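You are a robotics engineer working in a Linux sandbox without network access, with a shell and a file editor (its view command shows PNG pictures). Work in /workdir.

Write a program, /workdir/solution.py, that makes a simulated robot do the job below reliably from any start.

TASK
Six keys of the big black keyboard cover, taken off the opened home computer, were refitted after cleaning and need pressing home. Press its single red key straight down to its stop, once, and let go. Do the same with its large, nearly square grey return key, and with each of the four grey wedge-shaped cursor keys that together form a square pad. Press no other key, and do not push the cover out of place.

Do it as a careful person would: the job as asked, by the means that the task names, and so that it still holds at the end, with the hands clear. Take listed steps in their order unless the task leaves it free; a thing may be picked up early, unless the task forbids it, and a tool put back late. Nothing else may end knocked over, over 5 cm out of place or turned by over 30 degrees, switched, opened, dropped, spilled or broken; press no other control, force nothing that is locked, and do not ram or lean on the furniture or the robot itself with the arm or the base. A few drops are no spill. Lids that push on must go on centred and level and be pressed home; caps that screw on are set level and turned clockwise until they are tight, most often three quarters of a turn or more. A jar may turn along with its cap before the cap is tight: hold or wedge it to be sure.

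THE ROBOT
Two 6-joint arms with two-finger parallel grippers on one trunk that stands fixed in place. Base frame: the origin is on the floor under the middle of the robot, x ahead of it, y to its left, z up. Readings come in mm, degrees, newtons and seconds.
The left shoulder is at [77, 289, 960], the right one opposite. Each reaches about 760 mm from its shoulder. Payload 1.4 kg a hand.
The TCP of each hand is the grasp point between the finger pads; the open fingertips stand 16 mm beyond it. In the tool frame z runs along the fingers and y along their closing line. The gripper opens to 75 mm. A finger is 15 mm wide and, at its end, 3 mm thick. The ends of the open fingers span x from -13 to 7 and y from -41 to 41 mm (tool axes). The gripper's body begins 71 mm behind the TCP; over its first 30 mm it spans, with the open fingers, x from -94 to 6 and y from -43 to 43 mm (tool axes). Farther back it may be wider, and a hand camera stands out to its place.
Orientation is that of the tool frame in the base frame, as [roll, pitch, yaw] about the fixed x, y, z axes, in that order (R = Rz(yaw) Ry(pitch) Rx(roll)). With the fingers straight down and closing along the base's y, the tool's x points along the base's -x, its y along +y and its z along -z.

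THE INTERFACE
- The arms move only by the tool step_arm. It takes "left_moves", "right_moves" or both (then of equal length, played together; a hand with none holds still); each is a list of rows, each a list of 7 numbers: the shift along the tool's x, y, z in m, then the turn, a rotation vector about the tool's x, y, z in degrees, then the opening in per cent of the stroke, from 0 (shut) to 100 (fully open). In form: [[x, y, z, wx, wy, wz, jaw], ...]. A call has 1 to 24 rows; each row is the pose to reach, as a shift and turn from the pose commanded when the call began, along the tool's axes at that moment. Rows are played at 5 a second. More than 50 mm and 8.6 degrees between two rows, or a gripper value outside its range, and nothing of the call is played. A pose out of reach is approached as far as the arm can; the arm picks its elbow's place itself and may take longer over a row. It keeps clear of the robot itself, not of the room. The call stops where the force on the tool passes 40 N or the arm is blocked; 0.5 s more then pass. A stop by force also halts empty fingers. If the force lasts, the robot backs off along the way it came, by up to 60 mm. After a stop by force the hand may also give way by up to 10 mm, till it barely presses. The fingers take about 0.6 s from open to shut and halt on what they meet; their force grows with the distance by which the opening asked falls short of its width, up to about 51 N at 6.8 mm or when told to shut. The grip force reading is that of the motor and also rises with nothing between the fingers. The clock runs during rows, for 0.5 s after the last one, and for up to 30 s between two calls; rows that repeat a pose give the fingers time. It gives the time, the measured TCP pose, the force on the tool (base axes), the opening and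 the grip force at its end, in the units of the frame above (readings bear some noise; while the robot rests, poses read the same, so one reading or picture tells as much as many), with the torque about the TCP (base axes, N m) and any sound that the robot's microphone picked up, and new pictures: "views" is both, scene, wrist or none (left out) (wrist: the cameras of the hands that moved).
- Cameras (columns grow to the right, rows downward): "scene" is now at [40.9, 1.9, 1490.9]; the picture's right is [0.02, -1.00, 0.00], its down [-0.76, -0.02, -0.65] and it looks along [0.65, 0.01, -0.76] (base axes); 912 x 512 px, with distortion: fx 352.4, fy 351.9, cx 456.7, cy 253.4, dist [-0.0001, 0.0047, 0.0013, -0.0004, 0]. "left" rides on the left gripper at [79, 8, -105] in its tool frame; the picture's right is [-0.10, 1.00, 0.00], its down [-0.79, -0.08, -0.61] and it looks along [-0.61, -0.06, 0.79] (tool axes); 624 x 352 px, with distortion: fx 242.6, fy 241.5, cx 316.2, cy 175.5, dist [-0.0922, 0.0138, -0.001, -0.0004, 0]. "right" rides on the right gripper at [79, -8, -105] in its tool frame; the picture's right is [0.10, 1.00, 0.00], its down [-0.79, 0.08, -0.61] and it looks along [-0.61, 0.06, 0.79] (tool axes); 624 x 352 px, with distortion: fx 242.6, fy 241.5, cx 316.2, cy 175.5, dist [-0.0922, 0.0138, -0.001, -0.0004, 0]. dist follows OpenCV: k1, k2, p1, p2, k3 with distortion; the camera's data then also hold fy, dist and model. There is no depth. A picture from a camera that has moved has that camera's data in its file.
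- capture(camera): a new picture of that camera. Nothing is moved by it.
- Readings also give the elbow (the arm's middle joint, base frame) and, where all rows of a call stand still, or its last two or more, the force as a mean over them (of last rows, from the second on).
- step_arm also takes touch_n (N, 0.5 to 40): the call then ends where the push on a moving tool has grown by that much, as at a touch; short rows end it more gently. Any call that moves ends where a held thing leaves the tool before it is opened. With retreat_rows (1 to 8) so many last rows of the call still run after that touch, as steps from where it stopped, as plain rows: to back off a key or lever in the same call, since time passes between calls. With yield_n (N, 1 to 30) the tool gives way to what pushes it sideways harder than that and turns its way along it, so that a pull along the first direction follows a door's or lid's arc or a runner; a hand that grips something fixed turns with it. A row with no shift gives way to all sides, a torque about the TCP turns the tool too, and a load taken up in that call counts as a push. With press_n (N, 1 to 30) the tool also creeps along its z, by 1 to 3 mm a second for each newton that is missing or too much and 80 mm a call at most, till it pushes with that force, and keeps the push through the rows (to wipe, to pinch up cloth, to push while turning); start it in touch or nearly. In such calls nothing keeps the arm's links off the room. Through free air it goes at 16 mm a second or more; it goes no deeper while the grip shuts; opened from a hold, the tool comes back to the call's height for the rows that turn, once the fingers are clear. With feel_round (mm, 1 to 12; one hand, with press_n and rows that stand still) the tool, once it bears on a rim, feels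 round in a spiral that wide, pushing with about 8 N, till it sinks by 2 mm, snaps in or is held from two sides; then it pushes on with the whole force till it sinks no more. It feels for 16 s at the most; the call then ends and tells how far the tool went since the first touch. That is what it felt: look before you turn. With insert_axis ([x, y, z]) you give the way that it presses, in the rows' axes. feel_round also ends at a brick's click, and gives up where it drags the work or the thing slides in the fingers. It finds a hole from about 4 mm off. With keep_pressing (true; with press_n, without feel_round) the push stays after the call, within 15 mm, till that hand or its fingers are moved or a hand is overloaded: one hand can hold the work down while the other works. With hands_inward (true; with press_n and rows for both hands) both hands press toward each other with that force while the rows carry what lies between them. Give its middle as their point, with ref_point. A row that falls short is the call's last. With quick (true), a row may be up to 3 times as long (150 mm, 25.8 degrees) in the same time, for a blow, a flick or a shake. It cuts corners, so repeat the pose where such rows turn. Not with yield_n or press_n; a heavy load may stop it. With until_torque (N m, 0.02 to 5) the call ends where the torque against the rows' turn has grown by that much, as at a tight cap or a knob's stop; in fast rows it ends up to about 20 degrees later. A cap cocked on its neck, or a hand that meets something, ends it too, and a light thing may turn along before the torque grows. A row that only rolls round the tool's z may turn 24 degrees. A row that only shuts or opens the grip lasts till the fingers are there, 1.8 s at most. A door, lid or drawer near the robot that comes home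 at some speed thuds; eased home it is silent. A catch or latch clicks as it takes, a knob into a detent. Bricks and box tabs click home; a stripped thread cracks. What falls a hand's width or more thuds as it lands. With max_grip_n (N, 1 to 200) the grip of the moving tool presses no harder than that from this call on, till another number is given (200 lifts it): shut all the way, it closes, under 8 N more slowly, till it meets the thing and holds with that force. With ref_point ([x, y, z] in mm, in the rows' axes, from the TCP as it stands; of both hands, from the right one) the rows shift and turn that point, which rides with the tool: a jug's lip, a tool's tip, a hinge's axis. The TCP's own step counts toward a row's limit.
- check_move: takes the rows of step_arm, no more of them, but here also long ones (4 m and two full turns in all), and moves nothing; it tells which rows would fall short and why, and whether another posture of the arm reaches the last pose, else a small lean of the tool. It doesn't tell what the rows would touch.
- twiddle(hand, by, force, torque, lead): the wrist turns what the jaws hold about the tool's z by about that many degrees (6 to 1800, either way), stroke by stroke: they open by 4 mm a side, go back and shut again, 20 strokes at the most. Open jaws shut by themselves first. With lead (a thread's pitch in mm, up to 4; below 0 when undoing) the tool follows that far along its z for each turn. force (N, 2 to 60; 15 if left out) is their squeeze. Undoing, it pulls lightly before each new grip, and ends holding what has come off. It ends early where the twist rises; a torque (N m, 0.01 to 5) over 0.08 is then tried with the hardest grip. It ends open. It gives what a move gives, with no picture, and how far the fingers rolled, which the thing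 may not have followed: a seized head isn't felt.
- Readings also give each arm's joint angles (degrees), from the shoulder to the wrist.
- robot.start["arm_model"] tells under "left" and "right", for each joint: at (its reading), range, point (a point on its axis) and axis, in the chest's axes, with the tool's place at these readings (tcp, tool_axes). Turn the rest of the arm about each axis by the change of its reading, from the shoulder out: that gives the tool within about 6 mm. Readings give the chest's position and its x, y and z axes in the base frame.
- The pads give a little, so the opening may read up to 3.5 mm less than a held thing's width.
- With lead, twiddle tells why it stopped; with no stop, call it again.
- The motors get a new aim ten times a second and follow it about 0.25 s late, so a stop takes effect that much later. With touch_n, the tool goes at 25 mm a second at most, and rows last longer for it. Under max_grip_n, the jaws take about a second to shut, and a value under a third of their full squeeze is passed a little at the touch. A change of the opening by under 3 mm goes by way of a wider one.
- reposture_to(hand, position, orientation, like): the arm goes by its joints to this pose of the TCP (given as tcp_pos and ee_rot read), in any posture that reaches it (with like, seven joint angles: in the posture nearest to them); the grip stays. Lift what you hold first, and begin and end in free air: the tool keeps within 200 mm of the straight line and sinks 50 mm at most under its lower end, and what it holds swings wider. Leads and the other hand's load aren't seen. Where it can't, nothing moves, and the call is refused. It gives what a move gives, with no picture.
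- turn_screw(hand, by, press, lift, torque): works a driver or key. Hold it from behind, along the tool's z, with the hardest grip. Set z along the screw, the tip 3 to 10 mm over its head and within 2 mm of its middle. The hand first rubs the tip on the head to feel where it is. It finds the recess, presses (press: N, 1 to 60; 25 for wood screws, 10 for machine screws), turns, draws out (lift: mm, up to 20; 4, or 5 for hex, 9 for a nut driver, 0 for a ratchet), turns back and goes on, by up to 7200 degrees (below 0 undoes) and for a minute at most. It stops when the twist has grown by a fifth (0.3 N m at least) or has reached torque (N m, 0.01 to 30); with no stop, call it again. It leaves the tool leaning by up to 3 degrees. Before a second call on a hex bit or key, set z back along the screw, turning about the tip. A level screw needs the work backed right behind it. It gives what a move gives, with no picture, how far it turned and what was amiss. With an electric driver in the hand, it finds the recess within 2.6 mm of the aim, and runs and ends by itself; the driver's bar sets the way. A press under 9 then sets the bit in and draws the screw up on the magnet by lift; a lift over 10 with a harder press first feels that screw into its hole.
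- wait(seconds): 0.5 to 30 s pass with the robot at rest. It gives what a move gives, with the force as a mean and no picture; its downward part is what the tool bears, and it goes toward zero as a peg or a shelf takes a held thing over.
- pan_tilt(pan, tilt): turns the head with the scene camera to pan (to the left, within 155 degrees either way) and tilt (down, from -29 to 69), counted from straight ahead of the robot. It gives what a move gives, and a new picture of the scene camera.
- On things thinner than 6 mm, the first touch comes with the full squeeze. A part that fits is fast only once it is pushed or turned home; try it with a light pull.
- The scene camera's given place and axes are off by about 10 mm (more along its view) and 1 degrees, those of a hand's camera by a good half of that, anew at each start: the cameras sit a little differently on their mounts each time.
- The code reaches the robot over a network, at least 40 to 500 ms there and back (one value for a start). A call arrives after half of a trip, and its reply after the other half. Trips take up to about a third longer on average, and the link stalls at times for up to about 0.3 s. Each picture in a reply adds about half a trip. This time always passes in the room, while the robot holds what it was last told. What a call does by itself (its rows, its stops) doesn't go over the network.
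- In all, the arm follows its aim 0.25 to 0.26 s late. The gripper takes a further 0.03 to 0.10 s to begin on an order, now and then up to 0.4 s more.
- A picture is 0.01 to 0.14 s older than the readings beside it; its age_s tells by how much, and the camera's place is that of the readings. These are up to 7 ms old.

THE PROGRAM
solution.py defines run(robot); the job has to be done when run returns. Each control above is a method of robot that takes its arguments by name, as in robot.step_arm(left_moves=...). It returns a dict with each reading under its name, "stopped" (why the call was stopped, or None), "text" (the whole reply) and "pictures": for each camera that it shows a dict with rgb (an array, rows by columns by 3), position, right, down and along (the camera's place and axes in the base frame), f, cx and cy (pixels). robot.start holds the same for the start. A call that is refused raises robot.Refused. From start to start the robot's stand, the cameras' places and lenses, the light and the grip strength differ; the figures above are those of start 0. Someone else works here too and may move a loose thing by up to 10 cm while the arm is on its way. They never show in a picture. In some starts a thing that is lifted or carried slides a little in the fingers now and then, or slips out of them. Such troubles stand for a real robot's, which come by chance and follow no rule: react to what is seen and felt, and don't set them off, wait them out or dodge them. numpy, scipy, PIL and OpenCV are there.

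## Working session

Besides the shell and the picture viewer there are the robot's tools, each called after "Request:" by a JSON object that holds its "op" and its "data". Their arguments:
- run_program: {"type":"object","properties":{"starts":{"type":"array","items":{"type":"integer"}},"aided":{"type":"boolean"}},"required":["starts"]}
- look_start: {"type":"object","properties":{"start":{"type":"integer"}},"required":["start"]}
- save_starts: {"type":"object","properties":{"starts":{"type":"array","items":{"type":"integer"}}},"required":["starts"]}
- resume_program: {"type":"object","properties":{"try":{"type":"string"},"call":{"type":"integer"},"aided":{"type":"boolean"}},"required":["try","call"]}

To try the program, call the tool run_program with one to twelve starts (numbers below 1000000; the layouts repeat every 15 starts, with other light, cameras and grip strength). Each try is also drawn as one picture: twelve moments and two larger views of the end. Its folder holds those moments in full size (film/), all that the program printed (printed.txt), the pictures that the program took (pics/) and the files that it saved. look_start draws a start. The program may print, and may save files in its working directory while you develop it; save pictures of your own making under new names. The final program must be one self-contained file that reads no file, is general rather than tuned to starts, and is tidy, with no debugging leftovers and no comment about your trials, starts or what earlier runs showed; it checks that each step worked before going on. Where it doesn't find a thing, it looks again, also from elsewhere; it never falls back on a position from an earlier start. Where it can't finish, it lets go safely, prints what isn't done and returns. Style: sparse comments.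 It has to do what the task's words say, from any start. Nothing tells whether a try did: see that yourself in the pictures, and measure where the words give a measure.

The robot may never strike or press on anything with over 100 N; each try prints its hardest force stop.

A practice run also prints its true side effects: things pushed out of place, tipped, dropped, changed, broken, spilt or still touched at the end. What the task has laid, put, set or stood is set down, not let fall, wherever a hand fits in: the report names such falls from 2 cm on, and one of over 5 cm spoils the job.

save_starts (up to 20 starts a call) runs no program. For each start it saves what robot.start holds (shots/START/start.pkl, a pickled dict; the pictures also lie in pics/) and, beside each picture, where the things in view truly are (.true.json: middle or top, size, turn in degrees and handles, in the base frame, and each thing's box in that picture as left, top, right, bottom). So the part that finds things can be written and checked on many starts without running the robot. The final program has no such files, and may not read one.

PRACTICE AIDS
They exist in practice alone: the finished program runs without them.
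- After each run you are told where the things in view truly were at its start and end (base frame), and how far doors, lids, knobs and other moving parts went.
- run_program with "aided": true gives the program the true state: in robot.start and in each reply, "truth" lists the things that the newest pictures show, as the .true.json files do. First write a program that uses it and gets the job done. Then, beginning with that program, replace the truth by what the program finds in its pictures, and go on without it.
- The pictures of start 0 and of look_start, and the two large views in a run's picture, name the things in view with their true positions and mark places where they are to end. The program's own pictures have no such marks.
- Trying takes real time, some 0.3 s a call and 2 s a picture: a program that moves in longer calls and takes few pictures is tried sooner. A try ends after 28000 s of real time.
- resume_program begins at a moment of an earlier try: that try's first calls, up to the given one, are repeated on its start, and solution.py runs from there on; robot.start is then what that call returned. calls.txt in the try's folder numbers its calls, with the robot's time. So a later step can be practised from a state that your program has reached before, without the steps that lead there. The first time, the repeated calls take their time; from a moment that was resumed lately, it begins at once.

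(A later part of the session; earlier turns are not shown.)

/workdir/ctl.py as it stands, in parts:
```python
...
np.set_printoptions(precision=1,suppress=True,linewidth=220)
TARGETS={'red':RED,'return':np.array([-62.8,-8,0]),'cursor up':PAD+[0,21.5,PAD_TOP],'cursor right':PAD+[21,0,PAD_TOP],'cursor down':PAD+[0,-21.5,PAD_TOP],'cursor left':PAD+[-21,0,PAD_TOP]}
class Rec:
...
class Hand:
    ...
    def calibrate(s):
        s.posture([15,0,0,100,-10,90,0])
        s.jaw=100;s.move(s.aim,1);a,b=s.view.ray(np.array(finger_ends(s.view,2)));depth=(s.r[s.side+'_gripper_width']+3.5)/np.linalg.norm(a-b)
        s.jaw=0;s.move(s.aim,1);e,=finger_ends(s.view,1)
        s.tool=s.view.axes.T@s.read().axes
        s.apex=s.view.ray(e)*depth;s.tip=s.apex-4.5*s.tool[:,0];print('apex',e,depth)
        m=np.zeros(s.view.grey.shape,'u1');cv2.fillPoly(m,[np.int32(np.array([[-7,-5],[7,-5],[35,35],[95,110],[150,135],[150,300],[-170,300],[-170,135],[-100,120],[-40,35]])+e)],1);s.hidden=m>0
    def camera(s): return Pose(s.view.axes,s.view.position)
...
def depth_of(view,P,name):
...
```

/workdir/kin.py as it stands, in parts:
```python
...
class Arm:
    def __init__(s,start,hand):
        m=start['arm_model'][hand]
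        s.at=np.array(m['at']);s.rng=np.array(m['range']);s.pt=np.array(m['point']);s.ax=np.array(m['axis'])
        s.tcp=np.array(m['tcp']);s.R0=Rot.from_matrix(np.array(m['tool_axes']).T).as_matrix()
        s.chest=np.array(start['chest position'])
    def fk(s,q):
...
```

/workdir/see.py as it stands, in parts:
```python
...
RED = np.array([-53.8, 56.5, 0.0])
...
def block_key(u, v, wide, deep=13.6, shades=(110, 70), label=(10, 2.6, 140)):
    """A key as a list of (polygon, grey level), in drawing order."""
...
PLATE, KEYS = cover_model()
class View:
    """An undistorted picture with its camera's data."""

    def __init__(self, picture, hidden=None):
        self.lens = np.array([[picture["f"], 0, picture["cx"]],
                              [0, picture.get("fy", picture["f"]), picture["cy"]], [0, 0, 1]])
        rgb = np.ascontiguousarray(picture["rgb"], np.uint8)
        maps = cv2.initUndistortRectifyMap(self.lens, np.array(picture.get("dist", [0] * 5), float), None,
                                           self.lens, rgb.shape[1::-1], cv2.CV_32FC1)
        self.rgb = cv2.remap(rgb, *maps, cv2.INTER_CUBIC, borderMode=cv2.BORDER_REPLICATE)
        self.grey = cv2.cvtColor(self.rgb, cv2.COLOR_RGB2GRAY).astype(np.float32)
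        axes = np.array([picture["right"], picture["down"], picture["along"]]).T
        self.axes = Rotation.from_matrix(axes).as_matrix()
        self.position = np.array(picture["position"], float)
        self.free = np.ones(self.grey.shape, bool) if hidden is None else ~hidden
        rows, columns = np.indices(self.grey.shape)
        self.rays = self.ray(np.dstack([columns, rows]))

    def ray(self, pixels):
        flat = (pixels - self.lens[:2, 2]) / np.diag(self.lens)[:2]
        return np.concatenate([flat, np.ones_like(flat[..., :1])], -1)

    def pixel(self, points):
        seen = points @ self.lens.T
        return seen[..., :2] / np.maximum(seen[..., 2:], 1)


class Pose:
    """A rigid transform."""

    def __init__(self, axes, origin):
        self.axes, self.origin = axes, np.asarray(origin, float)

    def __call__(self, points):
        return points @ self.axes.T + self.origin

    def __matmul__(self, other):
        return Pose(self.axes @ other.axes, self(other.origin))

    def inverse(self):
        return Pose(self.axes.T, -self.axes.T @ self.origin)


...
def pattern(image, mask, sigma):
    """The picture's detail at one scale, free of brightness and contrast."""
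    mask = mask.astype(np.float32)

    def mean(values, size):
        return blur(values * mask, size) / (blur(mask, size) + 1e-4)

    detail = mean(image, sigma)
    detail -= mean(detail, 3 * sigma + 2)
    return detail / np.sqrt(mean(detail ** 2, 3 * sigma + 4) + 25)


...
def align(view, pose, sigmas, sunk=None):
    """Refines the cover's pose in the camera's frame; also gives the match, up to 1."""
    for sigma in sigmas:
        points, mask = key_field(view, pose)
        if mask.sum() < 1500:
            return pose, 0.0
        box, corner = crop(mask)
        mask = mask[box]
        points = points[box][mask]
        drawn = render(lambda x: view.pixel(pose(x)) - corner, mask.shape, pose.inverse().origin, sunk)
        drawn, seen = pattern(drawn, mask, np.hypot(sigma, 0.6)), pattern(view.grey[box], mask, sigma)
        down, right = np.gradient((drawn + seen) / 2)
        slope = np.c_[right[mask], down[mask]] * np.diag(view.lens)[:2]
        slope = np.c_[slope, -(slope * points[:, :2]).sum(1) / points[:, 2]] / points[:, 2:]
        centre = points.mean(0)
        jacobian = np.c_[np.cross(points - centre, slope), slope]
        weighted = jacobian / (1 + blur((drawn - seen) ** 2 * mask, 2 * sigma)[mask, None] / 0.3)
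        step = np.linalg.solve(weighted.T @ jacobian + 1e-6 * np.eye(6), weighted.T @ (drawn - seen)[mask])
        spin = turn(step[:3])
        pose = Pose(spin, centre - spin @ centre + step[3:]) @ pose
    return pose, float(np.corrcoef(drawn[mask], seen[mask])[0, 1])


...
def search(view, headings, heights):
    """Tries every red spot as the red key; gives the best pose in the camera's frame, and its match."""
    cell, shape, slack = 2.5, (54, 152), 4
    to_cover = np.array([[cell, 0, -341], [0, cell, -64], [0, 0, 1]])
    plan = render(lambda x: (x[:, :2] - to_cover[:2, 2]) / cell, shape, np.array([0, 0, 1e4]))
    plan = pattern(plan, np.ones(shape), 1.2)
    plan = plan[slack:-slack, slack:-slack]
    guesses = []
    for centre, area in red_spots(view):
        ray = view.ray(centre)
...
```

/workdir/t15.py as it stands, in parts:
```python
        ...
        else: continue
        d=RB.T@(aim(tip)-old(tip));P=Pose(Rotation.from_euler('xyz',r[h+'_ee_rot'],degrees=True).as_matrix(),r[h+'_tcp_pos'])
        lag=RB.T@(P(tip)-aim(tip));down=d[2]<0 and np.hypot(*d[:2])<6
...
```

View /workdir/v/a.png

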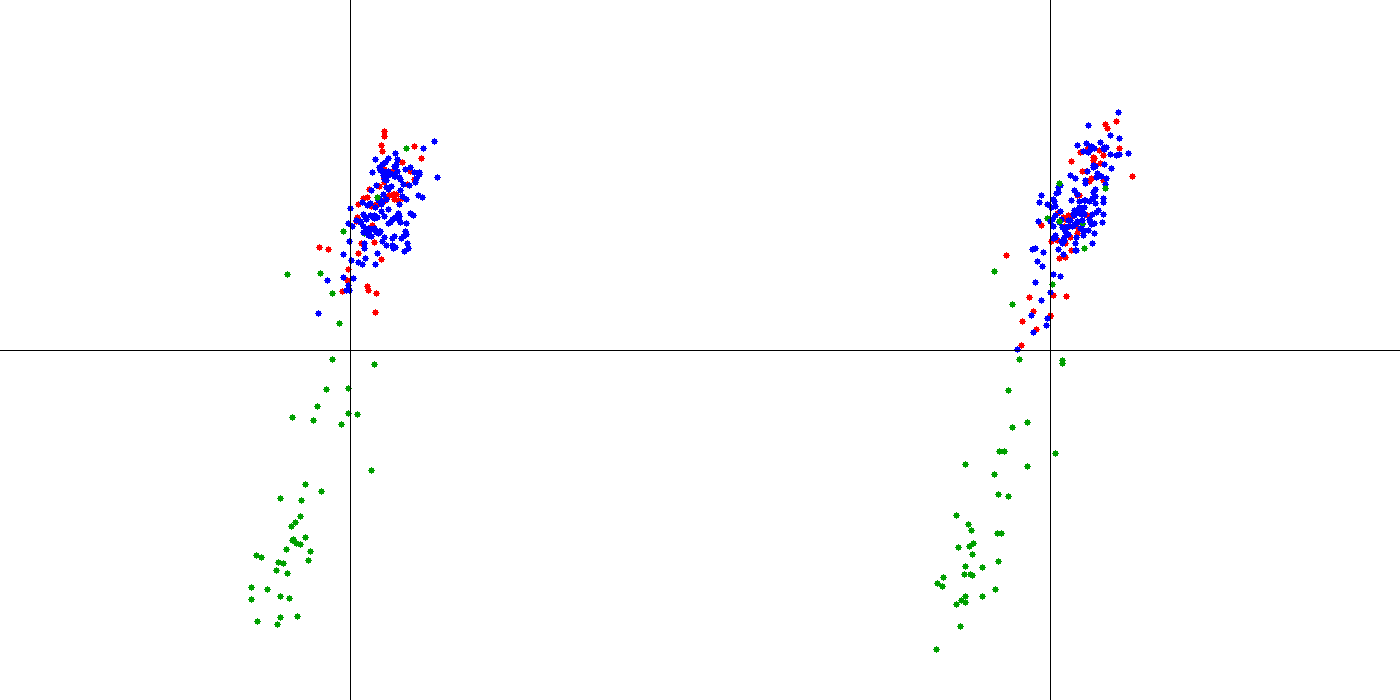

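```bash
cd /workdir; cat > t16.py <<'E'
import pickle,sys
import see
from ctl import *
np.set_printoptions(precision=1)
L,notes=pickle.load(open('runs/007_start2/log.pkl','rb'))
red=len(sys.argv)>1
if red: KEYS['red']=block_key(*RED[:2],23.3,shades=(190,135),label=(10,2.6,220))
def outline(view,P,name):
    pts=np.vstack([f for f,_ in KEYS[name]]);m=np.zeros(view.grey.shape,'u1')
    cv2.fillConvexPoly(m,cv2.convexHull(np.int32(view.pixel(P(pts)))),1);return cv2.dilate(m,np.ones((5,5)))>0
prev=None
for i,tag,name,P,tip,apex,tool,aim,board in notes:
    if i not in(10,11,12,13,14,16,20,23,24,27,28,29,30,31,32,33,37,40,41,44,45,46,47,48,49,50,52,56,59,60): continue
    V=View(L[i][2]['pictures']['right']);e=V.pixel(apex)
    if red: V.grey=V.rgb[...,0].astype('f4')
    m=np.zeros(V.grey.shape,'u1');cv2.fillPoly(m,[np.int32(np.array([[-7,-5],[7,-5],[35,35],[95,110],[150,135],[150,300],[-170,300],[-170,135],[-100,120],[-40,35]])+e)],1)
    V.free=(m==0);P1,s1=align(V,P,[2,1.5,1,1,1,1])
    V.free=(m==0)&~outline(V,P,name);P2,sc=align(V,P,[2,1.5,1,1,1,1,1,1]);V.free=m==0
    C=Pose(V.axes,V.position)
    print(i,name,'all',P1.inverse()(tip)-TARGETS[name],'%.2f'%s1,'masked',P2.inverse()(tip)-TARGETS[name],'%.2f'%sc,(C@P2)(TARGETS[name]),Rotation.from_matrix((C@P2).axes).as_euler('xyz',degrees=True),'key %.2f %.2f'%depth_of(V,P2,name))
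E
python t16.py; python t16.py r
```

```text
10 return all [-0.  -1.3 27.6] 0.91 masked [ 0.  -1.3 27.7] 0.91 [568.4   1.7 794.9] [ 10.8   2.4 -44.7] key -0.25 0.91
11 return all [-1.  -5.2  7. ] 0.89 masked [-1.  -5.2  6.9] 0.89 [569.1   1.6 795. ] [ 10.9   2.4 -44.8] key 0.00 0.86
12 return all [0.3 3.4 3.4] 0.89 masked [0.3 3.4 3.4] 0.90 [569.3   1.5 795.2] [ 10.8   2.4 -44.7] key 0.25 0.82
13 return all [ 0.2  3.2 -2.2] 0.88 masked [ 0.2  3.2 -2.2] 0.89 [569.3   1.3 795.4] [ 10.8   2.4 -44.7] key 4.75 0.90
14 return all [ 0.2  3.2 -2.3] 0.88 masked [ 0.2  3.2 -2.3] 0.89 [569.4   1.3 795.1] [ 10.8   2.4 -44.7] key 4.75 0.90
16 return all [ 0.2  3.2 -2.3] 0.88 masked [ 0.2  3.2 -2.3] 0.89 [569.5   1.6 794.7] [ 10.8   2.4 -44.7] key 4.75 0.90
20 return all [ 0.2  3.1 -2.4] 0.88 masked [ 0.2  3.1 -2.4] 0.89 [569.7   2.  793.9] [ 10.7   2.4 -44.6] key 4.50 0.90
23 return all [-1.6 -4.7  1.8] 0.88 masked [-1.6 -4.7  1.8] 0.89 [570.6   0.5 795.6] [ 10.9   2.4 -44.8] key 0.00 0.85
24 return all [-2.4 -5.7 15.9] 0.90 masked [-2.4 -5.6 16. ] 0.90 [570.6   0.6 795.5] [ 10.9   2.4 -44.9] key -0.25 0.90
27 red all [ 1.1  1.5 28.2] 0.91 masked [ 1.1  1.5 28.2] 0.92 [621.3  39.4 807.7] [ 10.8   2.4 -44.3] key 0.75 0.74
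28 red all [ 1.4 -0.5 10.7] 0.90 masked [ 1.4 -0.5 10.7] 0.91 [621.4  39.8 808. ] [ 10.7   2.3 -44.3] key 1.25 0.60
29 red all [ 1.4 -1.   6.5] 0.90 masked [ 1.4 -1.   6.4] 0.90 [621.1  40.4 807.8] [ 10.7   2.3 -44.2] key 1.25 0.58
30 red all [ 0.1 -2.7  0.9] 0.89 masked [ 0.1 -2.7  0.7] 0.90 [621.4  40.5 808.1] [ 10.6   2.2 -44.2] key 2.00 0.57
31 red all [ 0.4 -1.2 -0.5] 0.88 masked [ 0.4 -1.2 -0.7] 0.89 [621.2  40.5 807.1] [ 10.4   2.2 -44.2] key 3.75 0.65
32 red all [ 0.5 -0.4 -1.1] 0.88 masked [ 0.5 -0.4 -1.3] 0.89 [621.1  40.4 807. ] [ 10.4   2.2 -44.2] key 4.50 0.69
33 red all [ 0.5 -0.3 -1.4] 0.88 masked [ 0.5 -0.3 -1.5] 0.89 [621.2  40.5 806.9] [ 10.4   2.2 -44.1] key 5.25 0.69
37 red all [ 1.2  2.2 -1.5] 0.89 masked [ 1.3  2.2 -1.5] 0.90 [622.   41.  806.1] [ 10.3   2.3 -44. ] key 6.75 0.74
40 red all [-0.8 -4.4  1.9] 0.89 masked [-0.8 -4.4  1.9] 0.90 [622.8  39.9 807.9] [ 10.6   2.3 -44.2] key 0.75 0.58
41 red all [-2.5 -6.4 12.4] 0.90 masked [-2.5 -6.4 12.4] 0.91 [623.2  38.6 808.6] [ 11.    2.5 -44.3] key 0.50 0.69
44 cursor up all [ 0.9  3.5 37.8] 0.89 masked [ 1.1  3.2 38. ] 0.88 [638.  -23.6 796.8] [  9.9   1.3 -44.7] key 0.25 0.95
45 cursor up all [ 1.2  1.4 15.4] 0.87 masked [ 1.3  1.3 15.5] 0.86 [637.9 -22.9 796.4] [ 10.    1.5 -44.6] key 0.25 0.94
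46 cursor up all [ 0.3 -1.9  8.3] 0.86 masked [ 0.6 -1.9  8.8] 0.85 [638.2 -22.8 796.3] [ 10.2   1.5 -44.6] key 0.00 0.94
47 cursor up all [ 0.  -3.4  2.2] 0.85 masked [ 0.2 -3.4  2.4] 0.84 [638.4 -22.5 796.5] [ 10.3   1.5 -44.5] key 0.25 0.95
48 cursor up all [ 0.5 -2.3  0.7] 0.85 masked [ 0.6 -2.3  0.7] 0.84 [638.1 -22.3 796.6] [ 10.4   1.5 -44.5] key 0.75 0.96
49 cursor up all [ 1.5 -0.6 -0.3] 0.84 masked [ 1.2 -0.7 -1.6] 0.84 [638.1 -22.1 796.6] [ 10.2   1.6 -44.4] key 2.75 0.98
50 cursor up all [ 1.7 -0.5 -0.4] 0.83 masked [ 1.3 -0.6 -2.3] 0.83 [637.9 -21.8 796.3] [ 10.1   1.7 -44.3] key 3.25 0.99
52 cursor up all [ 1.9 -0.2 -0.4] 0.83 masked [ 1.5 -0.3 -2.4] 0.84 [638.3 -21.8 795.6] [ 10.    1.6 -44.3] key 3.00 0.99
56 cursor up all [ 1.9 -0.2 -0.5] 0.83 masked [ 1.5 -0.3 -2.5] 0.84 [638.9 -20.9 794.9] [  9.9   1.5 -44.2] key 3.00 0.99
59 cursor up all [ 0.2 -4.3  0.2] 0.85 masked [-0.  -4.4 -0.4] 0.83 [639.8 -22.2 797.6] [ 10.5   1.5 -44.4] key 1.50 0.97
60 cursor up all [-1.1 -5.8 11.6] 0.87 masked [-1.  -5.8 11.8] 0.85 [639.8 -22.5 797.2] [ 10.7   1.8 -44.5] key 0.00 0.95
10 return all [ 0.1 -1.3 27.6] 0.92 masked [ 0.1 -1.2 27.6] 0.92 [568.4   1.7 794.9] [ 10.9   2.3 -44.7] key -0.25 0.91
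11 return all [-1.  -5.2  7. ] 0.90 masked [-1.  -5.1  7. ] 0.90 [569.1   1.6 795. ] [ 11.    2.3 -44.8] key 0.00 0.86
12 return all [0.3 3.4 3.4] 0.90 masked [0.3 3.4 3.3] 0.91 [569.2   1.5 795.2] [ 10.9   2.4 -44.7] key 0.25 0.83
13 return all [ 0.2  3.2 -2.2] 0.88 masked [ 0.2  3.2 -2.3] 0.90 [569.3   1.3 795.4] [ 10.9   2.4 -44.7] key 4.50 0.90
14 return all [ 0.2  3.2 -2.3] 0.88 masked [ 0.2  3.2 -2.3] 0.90 [569.3   1.3 795.1] [ 10.9   2.4 -44.7] key 4.75 0.90
16 return all [ 0.2  3.2 -2.3] 0.88 masked [ 0.2  3.2 -2.3] 0.90 [569.5   1.6 794.7] [ 10.9   2.4 -44.7] key 4.75 0.90
20 return all [ 0.2  3.2 -2.4] 0.88 masked [ 0.2  3.2 -2.4] 0.90 [569.6   2.  793.9] [ 10.8   2.4 -44.6] key 4.50 0.90
23 return all [-1.6 -4.7  1.8] 0.89 masked [-1.6 -4.6  1.8] 0.89 [570.6   0.5 795.6] [ 11.    2.4 -44.8] key 0.00 0.85
24 return all [-2.4 -5.6 15.9] 0.91 masked [-2.4 -5.6 16. ] 0.91 [570.5   0.6 795.5] [ 11.    2.4 -44.9] key -0.25 0.90
27 red all [ 1.1  1.5 28. ] 0.92 masked [ 1.2  1.5 28.2] 0.92 [621.3  39.4 807.7] [ 10.8   2.4 -44.3] key -0.75 0.91
28 red all [ 1.4 -0.4 10.5] 0.91 masked [ 1.4 -0.5 10.6] 0.91 [621.4  39.8 808. ] [ 10.7   2.3 -44.3] key -0.25 0.87
29 red all [ 1.4 -1.   6.3] 0.90 masked [ 1.4 -1.   6.4] 0.90 [621.1  40.4 807.8] [ 10.6   2.2 -44.2] key -0.50 0.88
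30 red all [ 0.2 -2.7  0.8] 0.90 masked [ 0.1 -2.7  0.7] 0.89 [621.4  40.5 808.1] [ 10.5   2.2 -44.3] key 1.00 0.90
31 red all [ 0.4 -1.2 -0.7] 0.89 masked [ 0.4 -1.2 -0.7] 0.89 [621.2  40.5 807.1] [ 10.4   2.1 -44.2] key 2.75 0.88
32 red all [ 0.5 -0.4 -1.4] 0.89 masked [ 0.5 -0.4 -1.3] 0.89 [621.1  40.4 807. ] [ 10.4   2.2 -44.2] key 4.75 0.89
33 red all [ 0.6 -0.3 -1.6] 0.89 masked [ 0.5 -0.3 -1.5] 0.89 [621.2  40.5 806.9] [ 10.4   2.2 -44.1] key 5.25 0.88
37 red all [ 1.3  2.2 -1.7] 0.89 masked [ 1.2  2.2 -1.6] 0.89 [622.   41.  806.1] [ 10.4   2.3 -44. ] key 5.75 0.91
40 red all [-0.7 -4.4  1.7] 0.90 masked [-0.8 -4.4  1.8] 0.90 [622.8  39.9 808. ] [ 10.6   2.3 -44.2] key -0.25 0.88
41 red all [-2.4 -6.4 12.3] 0.91 masked [-2.5 -6.4 12.4] 0.91 [623.2  38.6 808.7] [ 11.    2.5 -44.3] key -0.25 0.88
44 cursor up all [ 0.6  4.2 37.3] 0.90 masked [ 0.7  4.  37.2] 0.88 [637.9 -23.8 797.5] [ 11.1   1.8 -44.7] key 0.50 0.96
45 cursor up all [ 1.2  1.8 15. ] 0.88 masked [ 1.3  1.8 15.1] 0.87 [637.7 -22.9 796.7] [ 11.1   2.3 -44.4] key 0.75 0.94
46 cursor up all [ 0.5 -1.6  8.1] 0.88 masked [ 0.7 -1.6  8.5] 0.87 [637.8 -22.8 796.6] [ 11.3   2.4 -44.3] key 0.00 0.94
47 cursor up all [ 0.3 -3.2  2. ] 0.87 masked [ 0.5 -3.2  2.3] 0.86 [638.1 -22.4 796.7] [ 11.3   2.3 -44.2] key 0.00 0.94
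48 cursor up all [ 0.7 -2.1  0.5] 0.87 masked [ 0.9 -2.1  0.6] 0.86 [637.7 -22.2 796.7] [ 11.3   2.3 -44.2] key 0.75 0.95
49 cursor up all [ 1.9 -0.4 -1. ] 0.85 masked [ 1.6 -0.6 -1.8] 0.86 [637.7 -22.  796.8] [ 11.    2.5 -44.1] key 3.00 0.98
50 cursor up all [ 2.  -0.3 -1.5] 0.84 masked [ 1.7 -0.5 -2.4] 0.85 [637.6 -21.7 796.4] [ 11.    2.6 -44. ] key 3.25 0.98
52 cursor up all [ 2.2  0.  -1.7] 0.84 masked [ 1.8 -0.1 -2.6] 0.85 [637.9 -21.7 795.9] [ 11.    2.6 -44. ] key 3.25 0.98
56 cursor up all [ 2.2  0.  -1.8] 0.84 masked [ 1.9 -0.2 -2.7] 0.86 [638.6 -20.8 795.1] [ 10.9   2.6 -43.9] key 3.25 0.98
59 cursor up all [ 0.5 -4.2  0.1] 0.87 masked [ 0.4 -4.2 -0.3] 0.86 [639.4 -22.  797.5] [ 11.3   2.5 -44. ] key 1.50 0.96
60 cursor up all [-1.  -5.5 11.5] 0.89 masked [-0.9 -5.5 11.7] 0.88 [639.5 -22.5 797.4] [ 11.4   2.3 -44.3] key 0.00 0.95
```

```bash
cd /workdir; cat > main.py <<'E'
"""Presses the keyboard cover's red key, return key and four cursor keys to their stops, once each.

A drawn model of the cover is fitted to the pictures: first to the head camera's, then to those
of the hand camera, which steers the shut fingertips onto each key and sees the key sink.
"""
import cv2
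import numpy as np
from scipy.optimize import least_squares
from scipy.spatial.transform import Rotation

# The cover's frame, in mm: u along the key rows, v to the back, w out of the keys.
# Its origin is over the middle of the cursor pad, level with the tops of the main keys.
SLOPE = np.radians(11.1)
TRAVEL = 3.5
CASE = -8.8
PAD = np.array([0.1, -0.7, -4.35])
OUT = np.array([0.0, 0.0, 1.0])
OVERVIEW = np.array([-30.0, 20.0, 0.0])

JOB = ("red", "return", "cursor up", "cursor right", "cursor down", "cursor left")
GOOD_MATCH = 0.62
TRAIL = 7.0  # how far joint friction leaves the descending tip above its command
PUSH = 8.0  # how much deeper than the key's stop the soft arm is sent

HEAD_POSES = ((0, 52), (25, 55), (-25, 55), (0, 40), (0, 65))
RAISED_POSTURES = ((15, 0, 0, 100, -10, 90, 0), (35, 0, 0, 100, -10, 90, 0), (-10, 0, 0, 100, 10, 90, 0),
                   (15, 0, 0, 100, -35, 90, 0), (15, 0, 0, 100, -10, 90, 60), (15, 0, 0, 100, -10, 90, -60))
FINGER_OUTLINE = np.array([[-7, -5], [7, -5], [40, 35], [100, 110], [170, 130], [170, 300],
                           [-170, 300], [-170, 130], [-100, 110], [-40, 35]])


class Trouble(Exception):
    pass


def turn(vector):
    return Rotation.from_rotvec(vector).as_matrix()


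def unit(vector):
    return vector / np.linalg.norm(vector)


def angle(a, b):
    return np.degrees(np.arccos(np.clip(a @ b, -1, 1)))


class Pose:
    """A rigid transform."""

    def __init__(self, axes, origin):
        self.axes, self.origin = axes, np.asarray(origin, float)

    def __call__(self, points):
        return points @ self.axes.T + self.origin

    def __matmul__(self, other):
        return Pose(self.axes @ other.axes, self(other.origin))

    def inverse(self):
        return Pose(self.axes.T, -self.axes.T @ self.origin)

    def shifted(self, shift):
        return Pose(self.axes, self.origin + shift)


# ---------------------------------------------------------------- the cover's model

class Key:
    """A key's top, foot and marks as polygons, with their shades in the red channel."""

    def __init__(self, middle, top, foot, shades, marks):
        self.middle, self.top, self.foot, self.shades, self.marks = middle, top, foot, shades, marks
        self.at_rest = self.faces(0)

    def faces(self, depth):
        top = self.top - depth * OUT
        showing = np.clip((top[0, 2] - CASE) / (self.top[0, 2] - self.foot[0, 2]), 0, 1)
        foot = top + (self.foot - self.top) * showing
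        sides = [(np.array([top[i - 1], top[i], foot[i], foot[i - 1]]), self.shades[1]) for i in range(4)]
        return sides + [(top, self.shades[0])] + [(mark - depth * OUT, shade) for mark, shade in self.marks]


def rectangle(u, v, wide, deep, w):
    corners = np.array([[-1, -1, 0], [1, -1, 0], [1, 1, 0], [-1, 1, 0]])
    return corners * [wide / 2, deep / 2, 0] + [u, v, w]


def block_key(u, v, wide, deep=13.6, shades=(110, 70), label=(10, 2.6, 140)):
    marks = [(rectangle(u, v + 1, label[0], label[1], 0), label[2])] if label else []
    return Key(np.array([u, v, 0.0]), rectangle(u, v, wide, deep, 0),
               rectangle(u, v, wide + 3.5, deep + 3.5, -8.3), shades, marks)


def wedge_key(quarter):
    def place(points):
        return np.c_[points, np.zeros(len(points))] @ turn([0, 0, quarter * np.pi / 2]) + PAD

    near, far, narrow, broad = (11.3, 28.6, 6.6, 26.4) if quarter % 2 else (9.8, 30.8, 8.0, 22.8)
    top = place([[-narrow, near], [narrow, near], [broad, far], [-broad, far]])
    arrow = [(place([[-5, 18], [5, 18], [0, 25]]), 240), (place([[-2, 20], [2, 20], [0, 23]]), 148)]
    return Key(place([[0, 21]])[0], top, top + (CASE - PAD[2]) * OUT, (148, 0), arrow)


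def cover_plate():
    faces = [(rectangle(u, 5, 50, 146, CASE), 75) for u in range(-330, 21, 50)]
    faces += [(rectangle(-69.6 - 49.5 * i, 0.2, 49.5, 132.8, CASE), 60) for i in range(6)]
    corner = np.array([[28.9, 33.6], [31.9, 30.6]])
    well = np.vstack([corner, corner[::-1] * [1, -1], -corner, corner[::-1] * [-1, 1]]) + PAD[:2]
    ring = np.arange(12) * np.pi / 6
    dome = np.c_[7 * np.cos(ring), 7 * np.sin(ring), np.full(12, -2)] + PAD
    return faces + [(np.c_[well, np.full(8, CASE)], 42), (dome, 96)]


def cover_keys():
    keys = {"red": block_key(-53.8, 56.5, 23.3, shades=(190, 135), label=(10, 2.6, 220)),
            "return": block_key(-62.8, -8, 27.2, 32.6, label=(16, 2.6, 140))}
    for quarter, name in enumerate(("up", "right", "down", "left")):
        keys["cursor " + name] = wedge_key(quarter)
    grey = [(-53.8, 20.6, 23.4), (-87.3, -36.6, 37.6), (-58.7, -55.8, 18.4), (-82.5, -55.8, 18.4),
            (-258.8, -55.8, 18.5), (-282.7, -55.8, 18.5), (-316, 20.6, 32.5), (-325.4, 1.5, 28),
            (-325.4, -17.6, 28), (-320.7, -36.6, 37.5)]
    grey += [(-82.4 - 28.6 * i, 56.5, 23.3) for i in range(3)]
    grey += [(-320.2 + 30.5 * i, 56.5, 25) for i in range(5)]
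    dark = [(-56.3, -36.6)]
    for u, v, count in ((-287.7, 20.6, 12), (-299.3, 1.5, 12), (-299.3, -17.6, 12), (-289.7, -36.6, 10)):
        dark += [(u + 19.07 * i, v) for i in range(count)]
    others = [block_key(*key) for key in grey] + [block_key(-171, -55.8, 147, label=None)]
    others += [block_key(u, v, 13.9, shades=(76, 54), label=(3, 4, 104)) for u, v in dark]
    keys.update(enumerate(others))
    return keys


PLATE, KEYS = cover_plate(), cover_keys()


def render(project, shape, eye, sunk_key=None, depth=0):
    """Draws the cover as seen from eye, far things first."""
    fine = 3
    faces = list(PLATE)
    for key in sorted(KEYS.values(), key=lambda key: -np.linalg.norm(key.middle - eye)):
        faces += key.faces(depth) if key is sunk_key else key.at_rest
    pixels = (project(np.vstack([points for points, _ in faces])) + 0.5) * fine - 0.5
    polygons = np.split(np.round(pixels * 16), np.cumsum([len(points) for points, _ in faces]))
    image = np.zeros((shape[0] * fine, shape[1] * fine), np.uint8)
    for polygon, (_, shade) in zip(polygons, faces):
        if np.abs(polygon).max() < 1e5:
            cv2.fillConvexPoly(image, polygon.astype(np.int32), float(shade), cv2.LINE_8, 4)
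    return cv2.resize(image, shape[::-1], interpolation=cv2.INTER_AREA).astype(np.float32)


# ---------------------------------------------------------------- seeing

class View:
    """An undistorted picture with its camera's data."""

    def __init__(self, picture):
        self.lens = np.array([[picture["f"], 0, picture["cx"]],
                              [0, picture.get("fy", picture["f"]), picture["cy"]], [0, 0, 1]])
        rgb = np.ascontiguousarray(picture["rgb"], np.uint8)
        maps = cv2.initUndistortRectifyMap(self.lens, np.array(picture.get("dist", [0] * 5), float), None,
                                           self.lens, rgb.shape[1::-1], cv2.CV_32FC1)
        self.rgb = cv2.remap(rgb, *maps, cv2.INTER_CUBIC, borderMode=cv2.BORDER_REPLICATE).astype(np.float32)
        self.red = self.rgb[..., 0].copy()
        axes = np.array([picture["right"], picture["down"], picture["along"]]).T
        self.camera = Pose(Rotation.from_matrix(axes).as_matrix(), picture["position"])
        self.free = np.ones(self.red.shape, bool)
        self.rays = self.ray(np.dstack(np.indices(self.red.shape)[::-1]))

    def ray(self, pixels):
        flat = (pixels - self.lens[:2, 2]) / np.diag(self.lens)[:2]
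        return np.concatenate([flat, np.ones_like(flat[..., :1])], -1)

    def pixel(self, points):
        seen = points @ self.lens.T
        return seen[..., :2] / np.maximum(seen[..., 2:], 1)

    def region(self, polygon):
        return cv2.fillPoly(np.zeros(self.red.shape, np.uint8), [np.int32(polygon)], 1) > 0

    def key_region(self, pose, key):
        corners = self.pixel(pose(np.vstack([key.top, key.foot, key.top - TRAVEL * OUT])))
        return grow(self.region(cv2.convexHull(np.int32(corners))), 2)


def blur(image, sigma):
    return cv2.GaussianBlur(image, (0, 0), sigma)


def grow(mask, by):
    return cv2.dilate(mask.astype(np.uint8), np.ones((2 * by + 1, 2 * by + 1), np.uint8)) > 0


def crop(mask):
    left, top, wide, high = cv2.boundingRect(mask.astype(np.uint8))
    return np.s_[top:top + high, left:left + wide], np.array([left, top])


def pattern(image, mask, sigma):
    """The picture's detail at one scale, free of brightness and contrast."""
    mask = mask.astype(np.float32)

    def mean(values, size):
        return blur(values * mask, size) / (blur(mask, size) + 1e-4)

    detail = mean(image, sigma)
    detail -= mean(detail, 3 * sigma + 2)
    return detail / np.sqrt(mean(detail ** 2, 3 * sigma + 4) + 25)


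def likeness(a, b):
    a, b = a - a.mean(), b - b.mean()
    return float(a @ b / (np.linalg.norm(a) * np.linalg.norm(b) + 1e-9))


def align(view, pose, sigmas, skipped_key=None):
    """Refines the cover's pose in the camera's frame; also gives the match, up to 1."""
    for sigma in sigmas:
        facing = view.rays @ pose.axes[:, 2]
        points = view.rays * ((pose.origin @ pose.axes[:, 2] - 3) / np.minimum(facing, -1e-3))[..., None]
        u, v, _ = np.moveaxis(pose.inverse()(points), -1, 0)
        mask = (facing < -0.25) & (points[..., 2] > 30) & (u > -342) & (u < 38) & (abs(v - 2) < 66) & view.free
        if skipped_key:
            mask &= ~view.key_region(pose, skipped_key)
        if mask.sum() < 1500:
            return pose, 0.0
        box, corner = crop(mask)
        mask = mask[box]
        points = points[box][mask]
        drawn = render(lambda x: view.pixel(pose(x)) - corner, mask.shape, pose.inverse().origin)
        drawn, seen = pattern(drawn, mask, np.hypot(sigma, 0.6)), pattern(view.red[box], mask, sigma)

        down, right = np.gradient((drawn + seen) / 2)
        slope = np.c_[right[mask], down[mask]] * np.diag(view.lens)[:2]
        slope = np.c_[slope, -(slope * points[:, :2]).sum(1) / points[:, 2]] / points[:, 2:]
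        centre = points.mean(0)
        jacobian = np.c_[np.cross(points - centre, slope), slope]
        weighted = jacobian / (1 + blur((drawn - seen) ** 2 * mask, 2 * sigma)[mask, None] / 0.3)
        step = np.linalg.solve(weighted.T @ jacobian + 1e-6 * np.eye(6), weighted.T @ (drawn - seen)[mask])
        spin = turn(step[:3])
        pose = Pose(spin, centre - spin @ centre + step[3:]) @ pose
    return pose, likeness(drawn[mask], seen[mask])


def red_spots(view):
    red, green, blue = np.moveaxis(blur(view.rgb, 0.8), -1, 0)
    mask = (red > 1.35 * green + 8) & (red > 1.3 * blue + 8) & (green < 1.5 * blue + 10) & view.free
    _, _, stats, centres = cv2.connectedComponentsWithStats(mask.astype(np.uint8))
    return [(centre, area) for centre, area in zip(centres[1:], stats[1:, cv2.CC_STAT_AREA]) if area >= 8]


def search(view, headings, heights):
    """Tries every red spot as the red key; gives the best pose in the camera's frame, and its match."""
    cell, shape, slack = 2.5, (54, 152), 4
    to_cover = np.array([[cell, 0, -341], [0, cell, -64], [0, 0, 1]])
    plan = render(lambda x: (x[:, :2] - to_cover[:2, 2]) / cell, shape, 1e4 * OUT)
    plan = pattern(plan, np.ones(shape), 1.2)[slack:-slack, slack:-slack]
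    focal, free = view.lens[0, 0], view.free.astype(np.float32)
    guesses = []
    for centre, area in red_spots(view):
        ray = view.ray(centre)
        for height in heights:
            depth = (height - view.camera.origin[2]) / min((view.camera.axes @ ray)[2], -1e-3)
            if not (depth > 50 and 60 < area * (depth / focal) ** 2 < 1500):
                continue
            smooth = blur(view.red, max(0.3, focal / depth))
            for heading in headings:
                axes = view.camera.axes.T @ turn([0, 0, heading]) @ turn([SLOPE, 0, 0])
                origin = ray * depth - axes @ (KEYS["red"].middle - 2 * OUT)
                warp = view.lens @ np.c_[axes[:, :2], origin] @ to_cover
                flat, mask = (cv2.warpPerspective(image, warp, shape[::-1], flags=cv2.WARP_INVERSE_MAP | cv2.INTER_LINEAR)
                              for image in (smooth, free))
                mask = mask > 0.99
                if mask.mean() > 0.15:
                    scores = cv2.matchTemplate(pattern(flat, mask, 1) * mask, plan, cv2.TM_CCORR)
                    _, score, _, at = cv2.minMaxLoc(scores)
                    shift = axes[:, :2] @ (np.array(at) - slack) * cell
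                    guesses.append((score / np.sqrt(mask.sum()), depth, Pose(axes, origin + shift)))
    best = None, 0.0
    for _, depth, pose in sorted(guesses, key=lambda guess: -guess[0])[:4]:
        coarse = np.clip(2.5 * focal / depth, 1.5, 4)
        best = max(best, align(view, pose, np.geomspace(coarse, 1, 12)), key=lambda fit: fit[1])
    return best


def key_depth(view, pose, key):
    """How far the key is seen to be down, in mm."""
    on_key = view.key_region(pose, key) & view.free
    if on_key.sum() < 100:
        raise Trouble("the key is out of sight")
    around = grow(on_key, 15) & view.free
    box, corner = crop(around)
    on_key, around = on_key[box], around[box]
    seen = pattern(view.red[box], around, 1)

    def match(depth):
        drawn = render(lambda x: view.pixel(pose(x)) - corner, seen.shape, pose.inverse().origin, key, depth)
        return likeness(pattern(drawn, around, 1.2)[on_key], seen[on_key])

    return max(np.arange(-2, 6.1, 0.25), key=match)


def finger_ends(view, count):
    """The pixels of the dark fingers' pointed ends before a light ground, or None if they are unclear."""
    zoom = 4
    left, top = int(view.lens[0, 2]) - 115, int(view.lens[1, 2]) - 65
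    window = view.rgb[top:top + 110, left:left + 230].mean(2)
    window = cv2.resize(window, None, fx=zoom, fy=zoom, interpolation=cv2.INTER_CUBIC)
    light, dark = np.median(window[:20 * zoom]), np.percentile(window, 2)
    if light < 1.8 * dark + 10:
        return None
    _, labels, stats, _ = cv2.connectedComponentsWithStats((window < (light + dark) / 2).astype(np.uint8))
    ends = []
    for label in np.unique(labels[-1]):
        if label and stats[label, cv2.CC_STAT_HEIGHT] > 15 * zoom:
            rows, columns = np.nonzero(labels == label)
            first = rows.min()
            if first == 0 or np.ptp(columns[rows < first + 8 * zoom]) > 14 * zoom:
                return None
            ends.append([columns[rows < first + 3 * zoom].mean() + 0.5, first])
    return np.array(ends) / zoom - 0.5 + [left, top] if len(ends) == count else None


def find_cover(robot):
    """The cover's pose in the base frame, from the head camera."""
    for pan, tilt in HEAD_POSES:
        view = View(robot.pan_tilt(pan=pan, tilt=tilt)["pictures"]["scene"])
        pose, match = search(view, np.radians(np.arange(0, 360, 6)), np.arange(720, 900, 40))
        if match > GOOD_MATCH:
            return view.camera @ pose
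    raise Trouble("the keyboard cover was not found")


# ---------------------------------------------------------------- moving

class Arm:
    """One arm: its kinematics and the pose that it was last sent to."""

    def __init__(self, robot, side):
        self.robot, self.side = robot, side
        self.model = {name: np.array(value, float) for name, value in robot.start["arm_model"][side].items()
                      if name in ("at", "range", "point", "axis", "tcp", "tool_axes")}
        self.chest = np.array(robot.start["chest position"], float)
        self.shoulder = self.chest + self.model["point"][1]
        self.reply = robot.start
        self.aim = self.reading()

    def reading(self):
        axes = Rotation.from_euler("xyz", self.reply[self.side + "_ee_rot"], degrees=True).as_matrix()
        return Pose(axes, self.reply[self.side + "_tcp_pos"])

    def tool_at(self, joints):
        model, pose = self.model, Pose(np.eye(3), self.chest)
        for axis, point, change in zip(model["axis"], model["point"], np.radians(joints - model["at"])):
            if axis.any():
                spin = turn(unit(axis) * change)
                pose = pose @ Pose(spin, point - spin @ point)
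        return pose @ Pose(Rotation.from_matrix(model["tool_axes"].T).as_matrix(), model["tcp"])

    def joints_for(self, cover, point):
        """Puts the fingertips at a point of the cover, as upright as a bent elbow allows."""
        def joints(free, roll=0):
            return np.array([free[0], free[1], 0, *free[2:], roll])

        def error(free):
            tool = self.tool_at(joints(free))
            return np.r_[tool(16 * OUT) - cover(point), 3 * (tool.axes[:, 2] + cover.axes[:, 2])]

        fit = least_squares(error, [30, 40, 100, 40, 90], bounds=([-140, -80, 38, -80, 10], [165, 110, 165, 78, 170]))
        if np.linalg.norm(fit.fun[:3]) > 3:
            raise Trouble("the keys are out of reach")
        # The long side of the fingertips lies along the rows, with the camera on the cursor pad's side.
        return max((joints(fit.x, roll) for roll in range(-105, 106, 15)),
                   key=lambda option: self.tool_at(option).axes[:, 0] @ cover.axes[:, 0])

    def awkwardness(self, cover):
        try:
            tools = [self.tool_at(self.joints_for(cover, KEYS[name].middle)) for name in JOB]
        except Trouble:
            return np.inf
        return max(angle(-tool.axes[:, 2], cover.axes[:, 2]) + 0.5 * angle(tool.axes[:, 0], cover.axes[:, 0])
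                   for tool in tools)

    def accept(self, reply, aim):
        self.reply = reply
        self.aim = self.reading() if reply["stopped"] else aim
        if reply["stopped"]:
            raise Trouble(f"the {self.side} arm was stopped ({reply['stopped']})")

    def go(self, pose, **options):
        orientation = Rotation.from_matrix(pose.axes).as_euler("xyz", degrees=True)
        self.accept(self.robot.reposture_to(hand=self.side, position=pose.origin.tolist(),
                                            orientation=orientation.tolist(), **options), pose)

    def take_posture(self, joints):
        joints = np.array(joints, float)
        self.go(self.tool_at(joints), like=joints.tolist())

    def park(self):
        self.go(Pose(np.diag([-1.0, 1, -1]), [270, np.sign(self.shoulder[1]) * 450, 1020]))

    def move(self, *poses, pace=12.0, jaw=0, picture=True):
        """Goes through the poses in straight lines, at pace mm a row, and comes to rest."""
        rows, last = [], np.zeros(6)
        for pose in poses:
            step = self.aim.inverse() @ pose
            goal = np.r_[step.origin, Rotation.from_matrix(step.axes).as_rotvec(degrees=True)]
            count = max(np.linalg.norm((goal - last)[:3]) / pace, np.linalg.norm((goal - last)[3:]) / 4, 1)
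            rows += list(np.linspace(last, goal, min(int(np.ceil(count)), 22 // len(poses)) + 1)[1:])
            last = goal
        rows = [[*(row[:3] / 1000).tolist(), *row[3:].tolist(), jaw] for row in rows + [last, last]]
        self.accept(self.robot.step_arm(**{self.side + "_moves": rows}, views="wrist" if picture else "none"), poses[-1])
        return View(self.reply["pictures"][self.side]) if picture else None


class Finger:
    """An arm's shut fingertips, steered over the cover by the hand camera."""

    def __init__(self, arm):
        self.arm = arm
        self.end_pixel = self.tip = None
        self.view = self.cover = self.seen = None

    def calibrate(self):
        """Finds the fingertips in the camera's frame; the gap of the open fingers gives their distance."""
        arm = self.arm
        for joints in RAISED_POSTURES:
            try:
                arm.take_posture(joints)
            except arm.robot.Refused:
                continue
            apart = finger_ends(arm.move(arm.aim, jaw=100), 2)
            gap = arm.reply[arm.side + "_gripper_width"] + 3.5
            view = arm.move(arm.aim)
            shut = finger_ends(view, 1)
            if apart is None or shut is None or np.linalg.norm(apart.mean(0) - shut[0]) > 3:
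                continue
            depth = gap / np.linalg.norm(np.subtract(*view.ray(apart)))
            if 120 < depth < 160:
                towards_camera = view.camera.axes.T @ arm.reading().axes[:, 0]
                self.end_pixel = shut[0]
                self.tip = view.ray(shut[0]) * depth - 5.5 * towards_camera
                return
        raise Trouble("the fingertips could not be made out")

    def look(self, view, skipped_key=None):
        """Updates the cover's pose, searching afresh if it is not where it was."""
        view.free = ~view.region(FINGER_OUTLINE + self.end_pixel)
        seen, match = align(view, view.camera.inverse() @ self.cover, (4, 3, 3, 2, 2, 1.5, 1, 1, 1), skipped_key)
        if match < GOOD_MATCH:
            heading = np.arctan2(self.cover.axes[1, 0], self.cover.axes[0, 0])
            seen, match = search(view, heading + np.radians(np.arange(-30, 31, 5)),
                                 self.cover(KEYS["red"].middle)[2] + np.arange(-40, 41, 10))
        if match < GOOD_MATCH:
            raise Trouble("the hand camera does not see the keys")
        self.view, self.seen, self.match = view, seen, match
        self.cover = view.camera @ seen

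    def offset(self, key):
        """The fingertips' place from the middle of the key's top, in the cover's axes."""
        return self.seen.inverse()(self.tip) - key.middle

    def depth(self, key):
        return key_depth(self.view, self.seen, key)

    def give(self):
        """The way the soft arm yields, for each mm out of the keys: upward and a little away from the shoulder."""
        way = OUT + 0.15 * unit((self.arm.aim.origin - self.arm.shoulder) * [1, 1, 0])
        return way / (way @ self.cover.axes[:, 2])

    def lag(self):
        """How far the tool stands above its command."""
        return (self.arm.reading().origin - self.arm.aim.origin) @ self.cover.axes[:, 2]

    def aim_for(self, key, height):
        """The command that brings the descending tips to this height over the key."""
        shift = self.cover.axes @ (height * OUT - self.offset(key))
        return self.arm.aim.shifted(shift + (self.lag() - TRAIL) * self.give())

    def come_over(self, cover):
        arm = self.arm
        self.cover = cover
        arm.take_posture(arm.joints_for(cover, OVERVIEW + 160 * OUT))
        for point in (OVERVIEW + 80 * OUT, OVERVIEW + [-40, 30, 130], OVERVIEW + [-60, -40, 130]):
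            view = arm.move(arm.tool_at(arm.joints_for(cover, point)), pace=20)
            try:
                return self.look(view)
            except Trouble as trouble:
                failure = trouble
        raise failure

    def hover(self, key, height):
        axes = self.arm.tool_at(self.arm.joints_for(self.cover, key.middle - 10 * OUT)).axes
        tip_in_tool = self.arm.reading().inverse()(self.view.camera(self.tip))
        return Pose(axes, self.cover(key.middle + height * OUT) - axes @ tip_in_tool)

    def line_up(self, key):
        """Brings the tips close over the key's middle."""
        for _ in range(4):
            self.look(self.arm.move(self.hover(key, 45)))
            for height in (26, 16, 13, 10):
                if np.linalg.norm(self.offset(key)[:2]) > 12:
                    break
                self.look(self.arm.move(self.aim_for(key, height), pace=5), key)
                aside, above = np.linalg.norm(self.offset(key)[:2]), self.offset(key)[2]
                if above < 20 and aside < (2 if height > 10 else 3) or above < 3 and aside < 4.5:
                    return
            self.lift()
        raise Trouble("the fingertips could not be lined up with the key")

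    def push(self, key):
        """Pushes the key until it is seen down and goes no farther; tells whether it is."""
        arm = self.arm
        at_stop = self.aim_for(key, -TRAVEL)
        self.look(arm.move(at_stop, at_stop.shifted(-PUSH * self.give()), pace=4), key)
        for _ in range(4):
            height = self.offset(key)[2]
            self.look(arm.move(arm.aim.shifted(-3 * self.give())), key)
            if height - self.offset(key)[2] < 0.4 and self.lag() > TRAIL + PUSH and self.depth(key) > TRAVEL - 1.2:
                return True
        return False

    def lift(self):
        self.look(self.arm.move(self.arm.aim.shifted((self.lag() + 38) * self.give()), pace=8))

    def press(self, name, pressed):
        key = KEYS[name]
        self.line_up(key)
        pressed[name] = False
        pressed[name] = self.push(key)
        self.lift()
        if self.offset(key)[2] < 5 or self.depth(key) > TRAVEL - 1.2:
            print(f"The {name} key was not seen to come back up.")

    def withdraw(self):
        arm = self.arm
        back = unit((arm.shoulder - arm.aim.origin) * [1, 1, 0])
        if arm.aim.origin[2] < arm.shoulder[2]:
            up = arm.aim.shifted(60 * OUT)
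            arm.move(up, up.shifted(40 * OUT + 30 * back), picture=False)
        arm.park()


def run(robot):
    arms = [Arm(robot, side) for side in ("left", "right")]
    fingers = {arm: Finger(arm) for arm in arms}
    pressed = {}
    for _ in range(3):
        finger = None
        try:
            for arm in arms:
                arm.park()
            cover = find_cover(robot)
            finger = fingers[min(arms, key=lambda arm: arm.awkwardness(cover))]
            if finger.tip is None:
                finger.calibrate()
            finger.come_over(cover)
            for name in JOB:
                if name not in pressed:
                    finger.press(name, pressed)
        except (Trouble, robot.Refused) as trouble:
            print(f"Trouble: {trouble}")
        if finger:
            finger.withdraw()
        if len(pressed) == len(JOB):
            break
    for name in JOB:
        if not pressed.get(name):
            print(f"Not done: the {name} key " + ("was not seen at its stop." if name in pressed else "was not pressed."))
    if all(pressed.get(name) for name in JOB):
        print("All six keys were pressed to their stops and let go.")
E
cat > wrap.py <<'E'
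import sys,pickle,importlib
sys.path.insert(0,'/workdir')
import numpy as np
import main as M
np.set_printoptions(precision=1,suppress=True,linewidth=220)
class Rec:
    def __init__(s,robot): s.robot=robot;s.start=robot.start;s.Refused=robot.Refused;s.log=[('start',{},robot.start)];s.notes=[]
    def __getattr__(s,fn):
        def call(**kw):
            r=getattr(s.robot,fn)(**kw);s.log.append((fn,kw,r));return r
        return call
    def save(s): pickle.dump((s.log,s.notes),open('log.pkl','wb'))
def go(robot):
    robot=Rec(robot);cur=['red'];F=M.Finger;out=open('trace.txt','w')
    look,press,cal,push=F.look,F.press,F.calibrate,F.push
    def look2(s,view,k=None):
        look(s,view,k);key=M.KEYS[cur[0]];r=s.arm.reply;h=s.arm.side;Rb=s.cover.axes
        try: d=s.depth(key)
        except M.Trouble: d=np.nan
        n=(len(robot.log)-1,cur[0],h,s.offset(key),Rb.T@(s.arm.reading().origin-s.arm.aim.origin),Rb.T@r.get(h+'_mean force'),d,s.match,s.seen.axes,s.seen.origin,s.tip,s.end_pixel,s.cover(M.KEYS['red'].middle))
        robot.notes.append(n)
        print(n[0],n[1],h[0],'tip',n[3],'lag',n[4],'F',n[5],np.array(r[h+'_joint angles'])[[1,3,4,6]],'key %.2f m %.2f'%(d,s.match),n[-1],r.get('sound') or '',file=out,flush=True)
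    def press2(s,name,*a): cur[0]=name;return press(s,name,*a)
    def push2(s,key):
        n=len(robot.notes);r=push(s,key);a,b=robot.notes[n-1],robot.notes[-1]
        print(cur[0],'from',a[3],'to',b[3],'lag %.0f'%b[4][2],'key',a[6],b[6],'m %.2f'%b[7],len(robot.notes)-n,r);return r
    def cal2(s): n=len(robot.log);cal(s);print(s.arm.side,'end',s.end_pixel,'tip',s.tip,(len(robot.log)-n)//3)
    F.look,F.press,F.calibrate,F.push=look2,press2,cal2,push2
    try: M.run(robot)
    finally: robot.save();F.look,F.press,F.calibrate,F.push=look,press,cal,push
E
cat > solution.py <<'E'
import sys; sys.path.insert(0,'/workdir')
import wrap
def run(robot): wrap.go(robot)
E
python - <<'E'
import pickle,numpy as np,time
import main as M
np.set_printoptions(precision=1,suppress=True,linewidth=220)
O,RB,K=pickle.load(open('kb.pkl','rb'))
class R: start=pickle.load(open('runs/007_start2/log.pkl','rb'))[0][0][2]
print({k:np.array(v).round(1).tolist() for k,v in R.start['arm_model']['right'].items()})
for off in([0,0,0],[-50,100,0],[-50,50,0],[-50,200,0],[70,70,0],[100,0,0],[-150,50,0],[0,-100,0]):
    C=M.Pose(RB,O+off+RB[:,2]*6)
    for s in('left','right'):
        A=M.Arm(R,s);t=time.time();a=A.awkwardness(C);t=time.time()-t
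        if a<np.inf: print(off,s,round(a),[round(M.angle(-A.tool_at(A.joints_for(C,M.KEYS[n].middle)).axes[:,2],RB[:,2])) for n in M.JOB],A.joints_for(C,M.KEYS['red'].middle),round(t,1))
        else: print(off,s,a)
E
```

```text
Traceback (most recent call last):
  File "<stdin>", line 6, in <module>
numpy._core._exceptions._UFuncOutputCastingError: Cannot cast ufunc 'multiply' output from dtype('float64') to dtype('bool') with casting rule 'same_kind'
```

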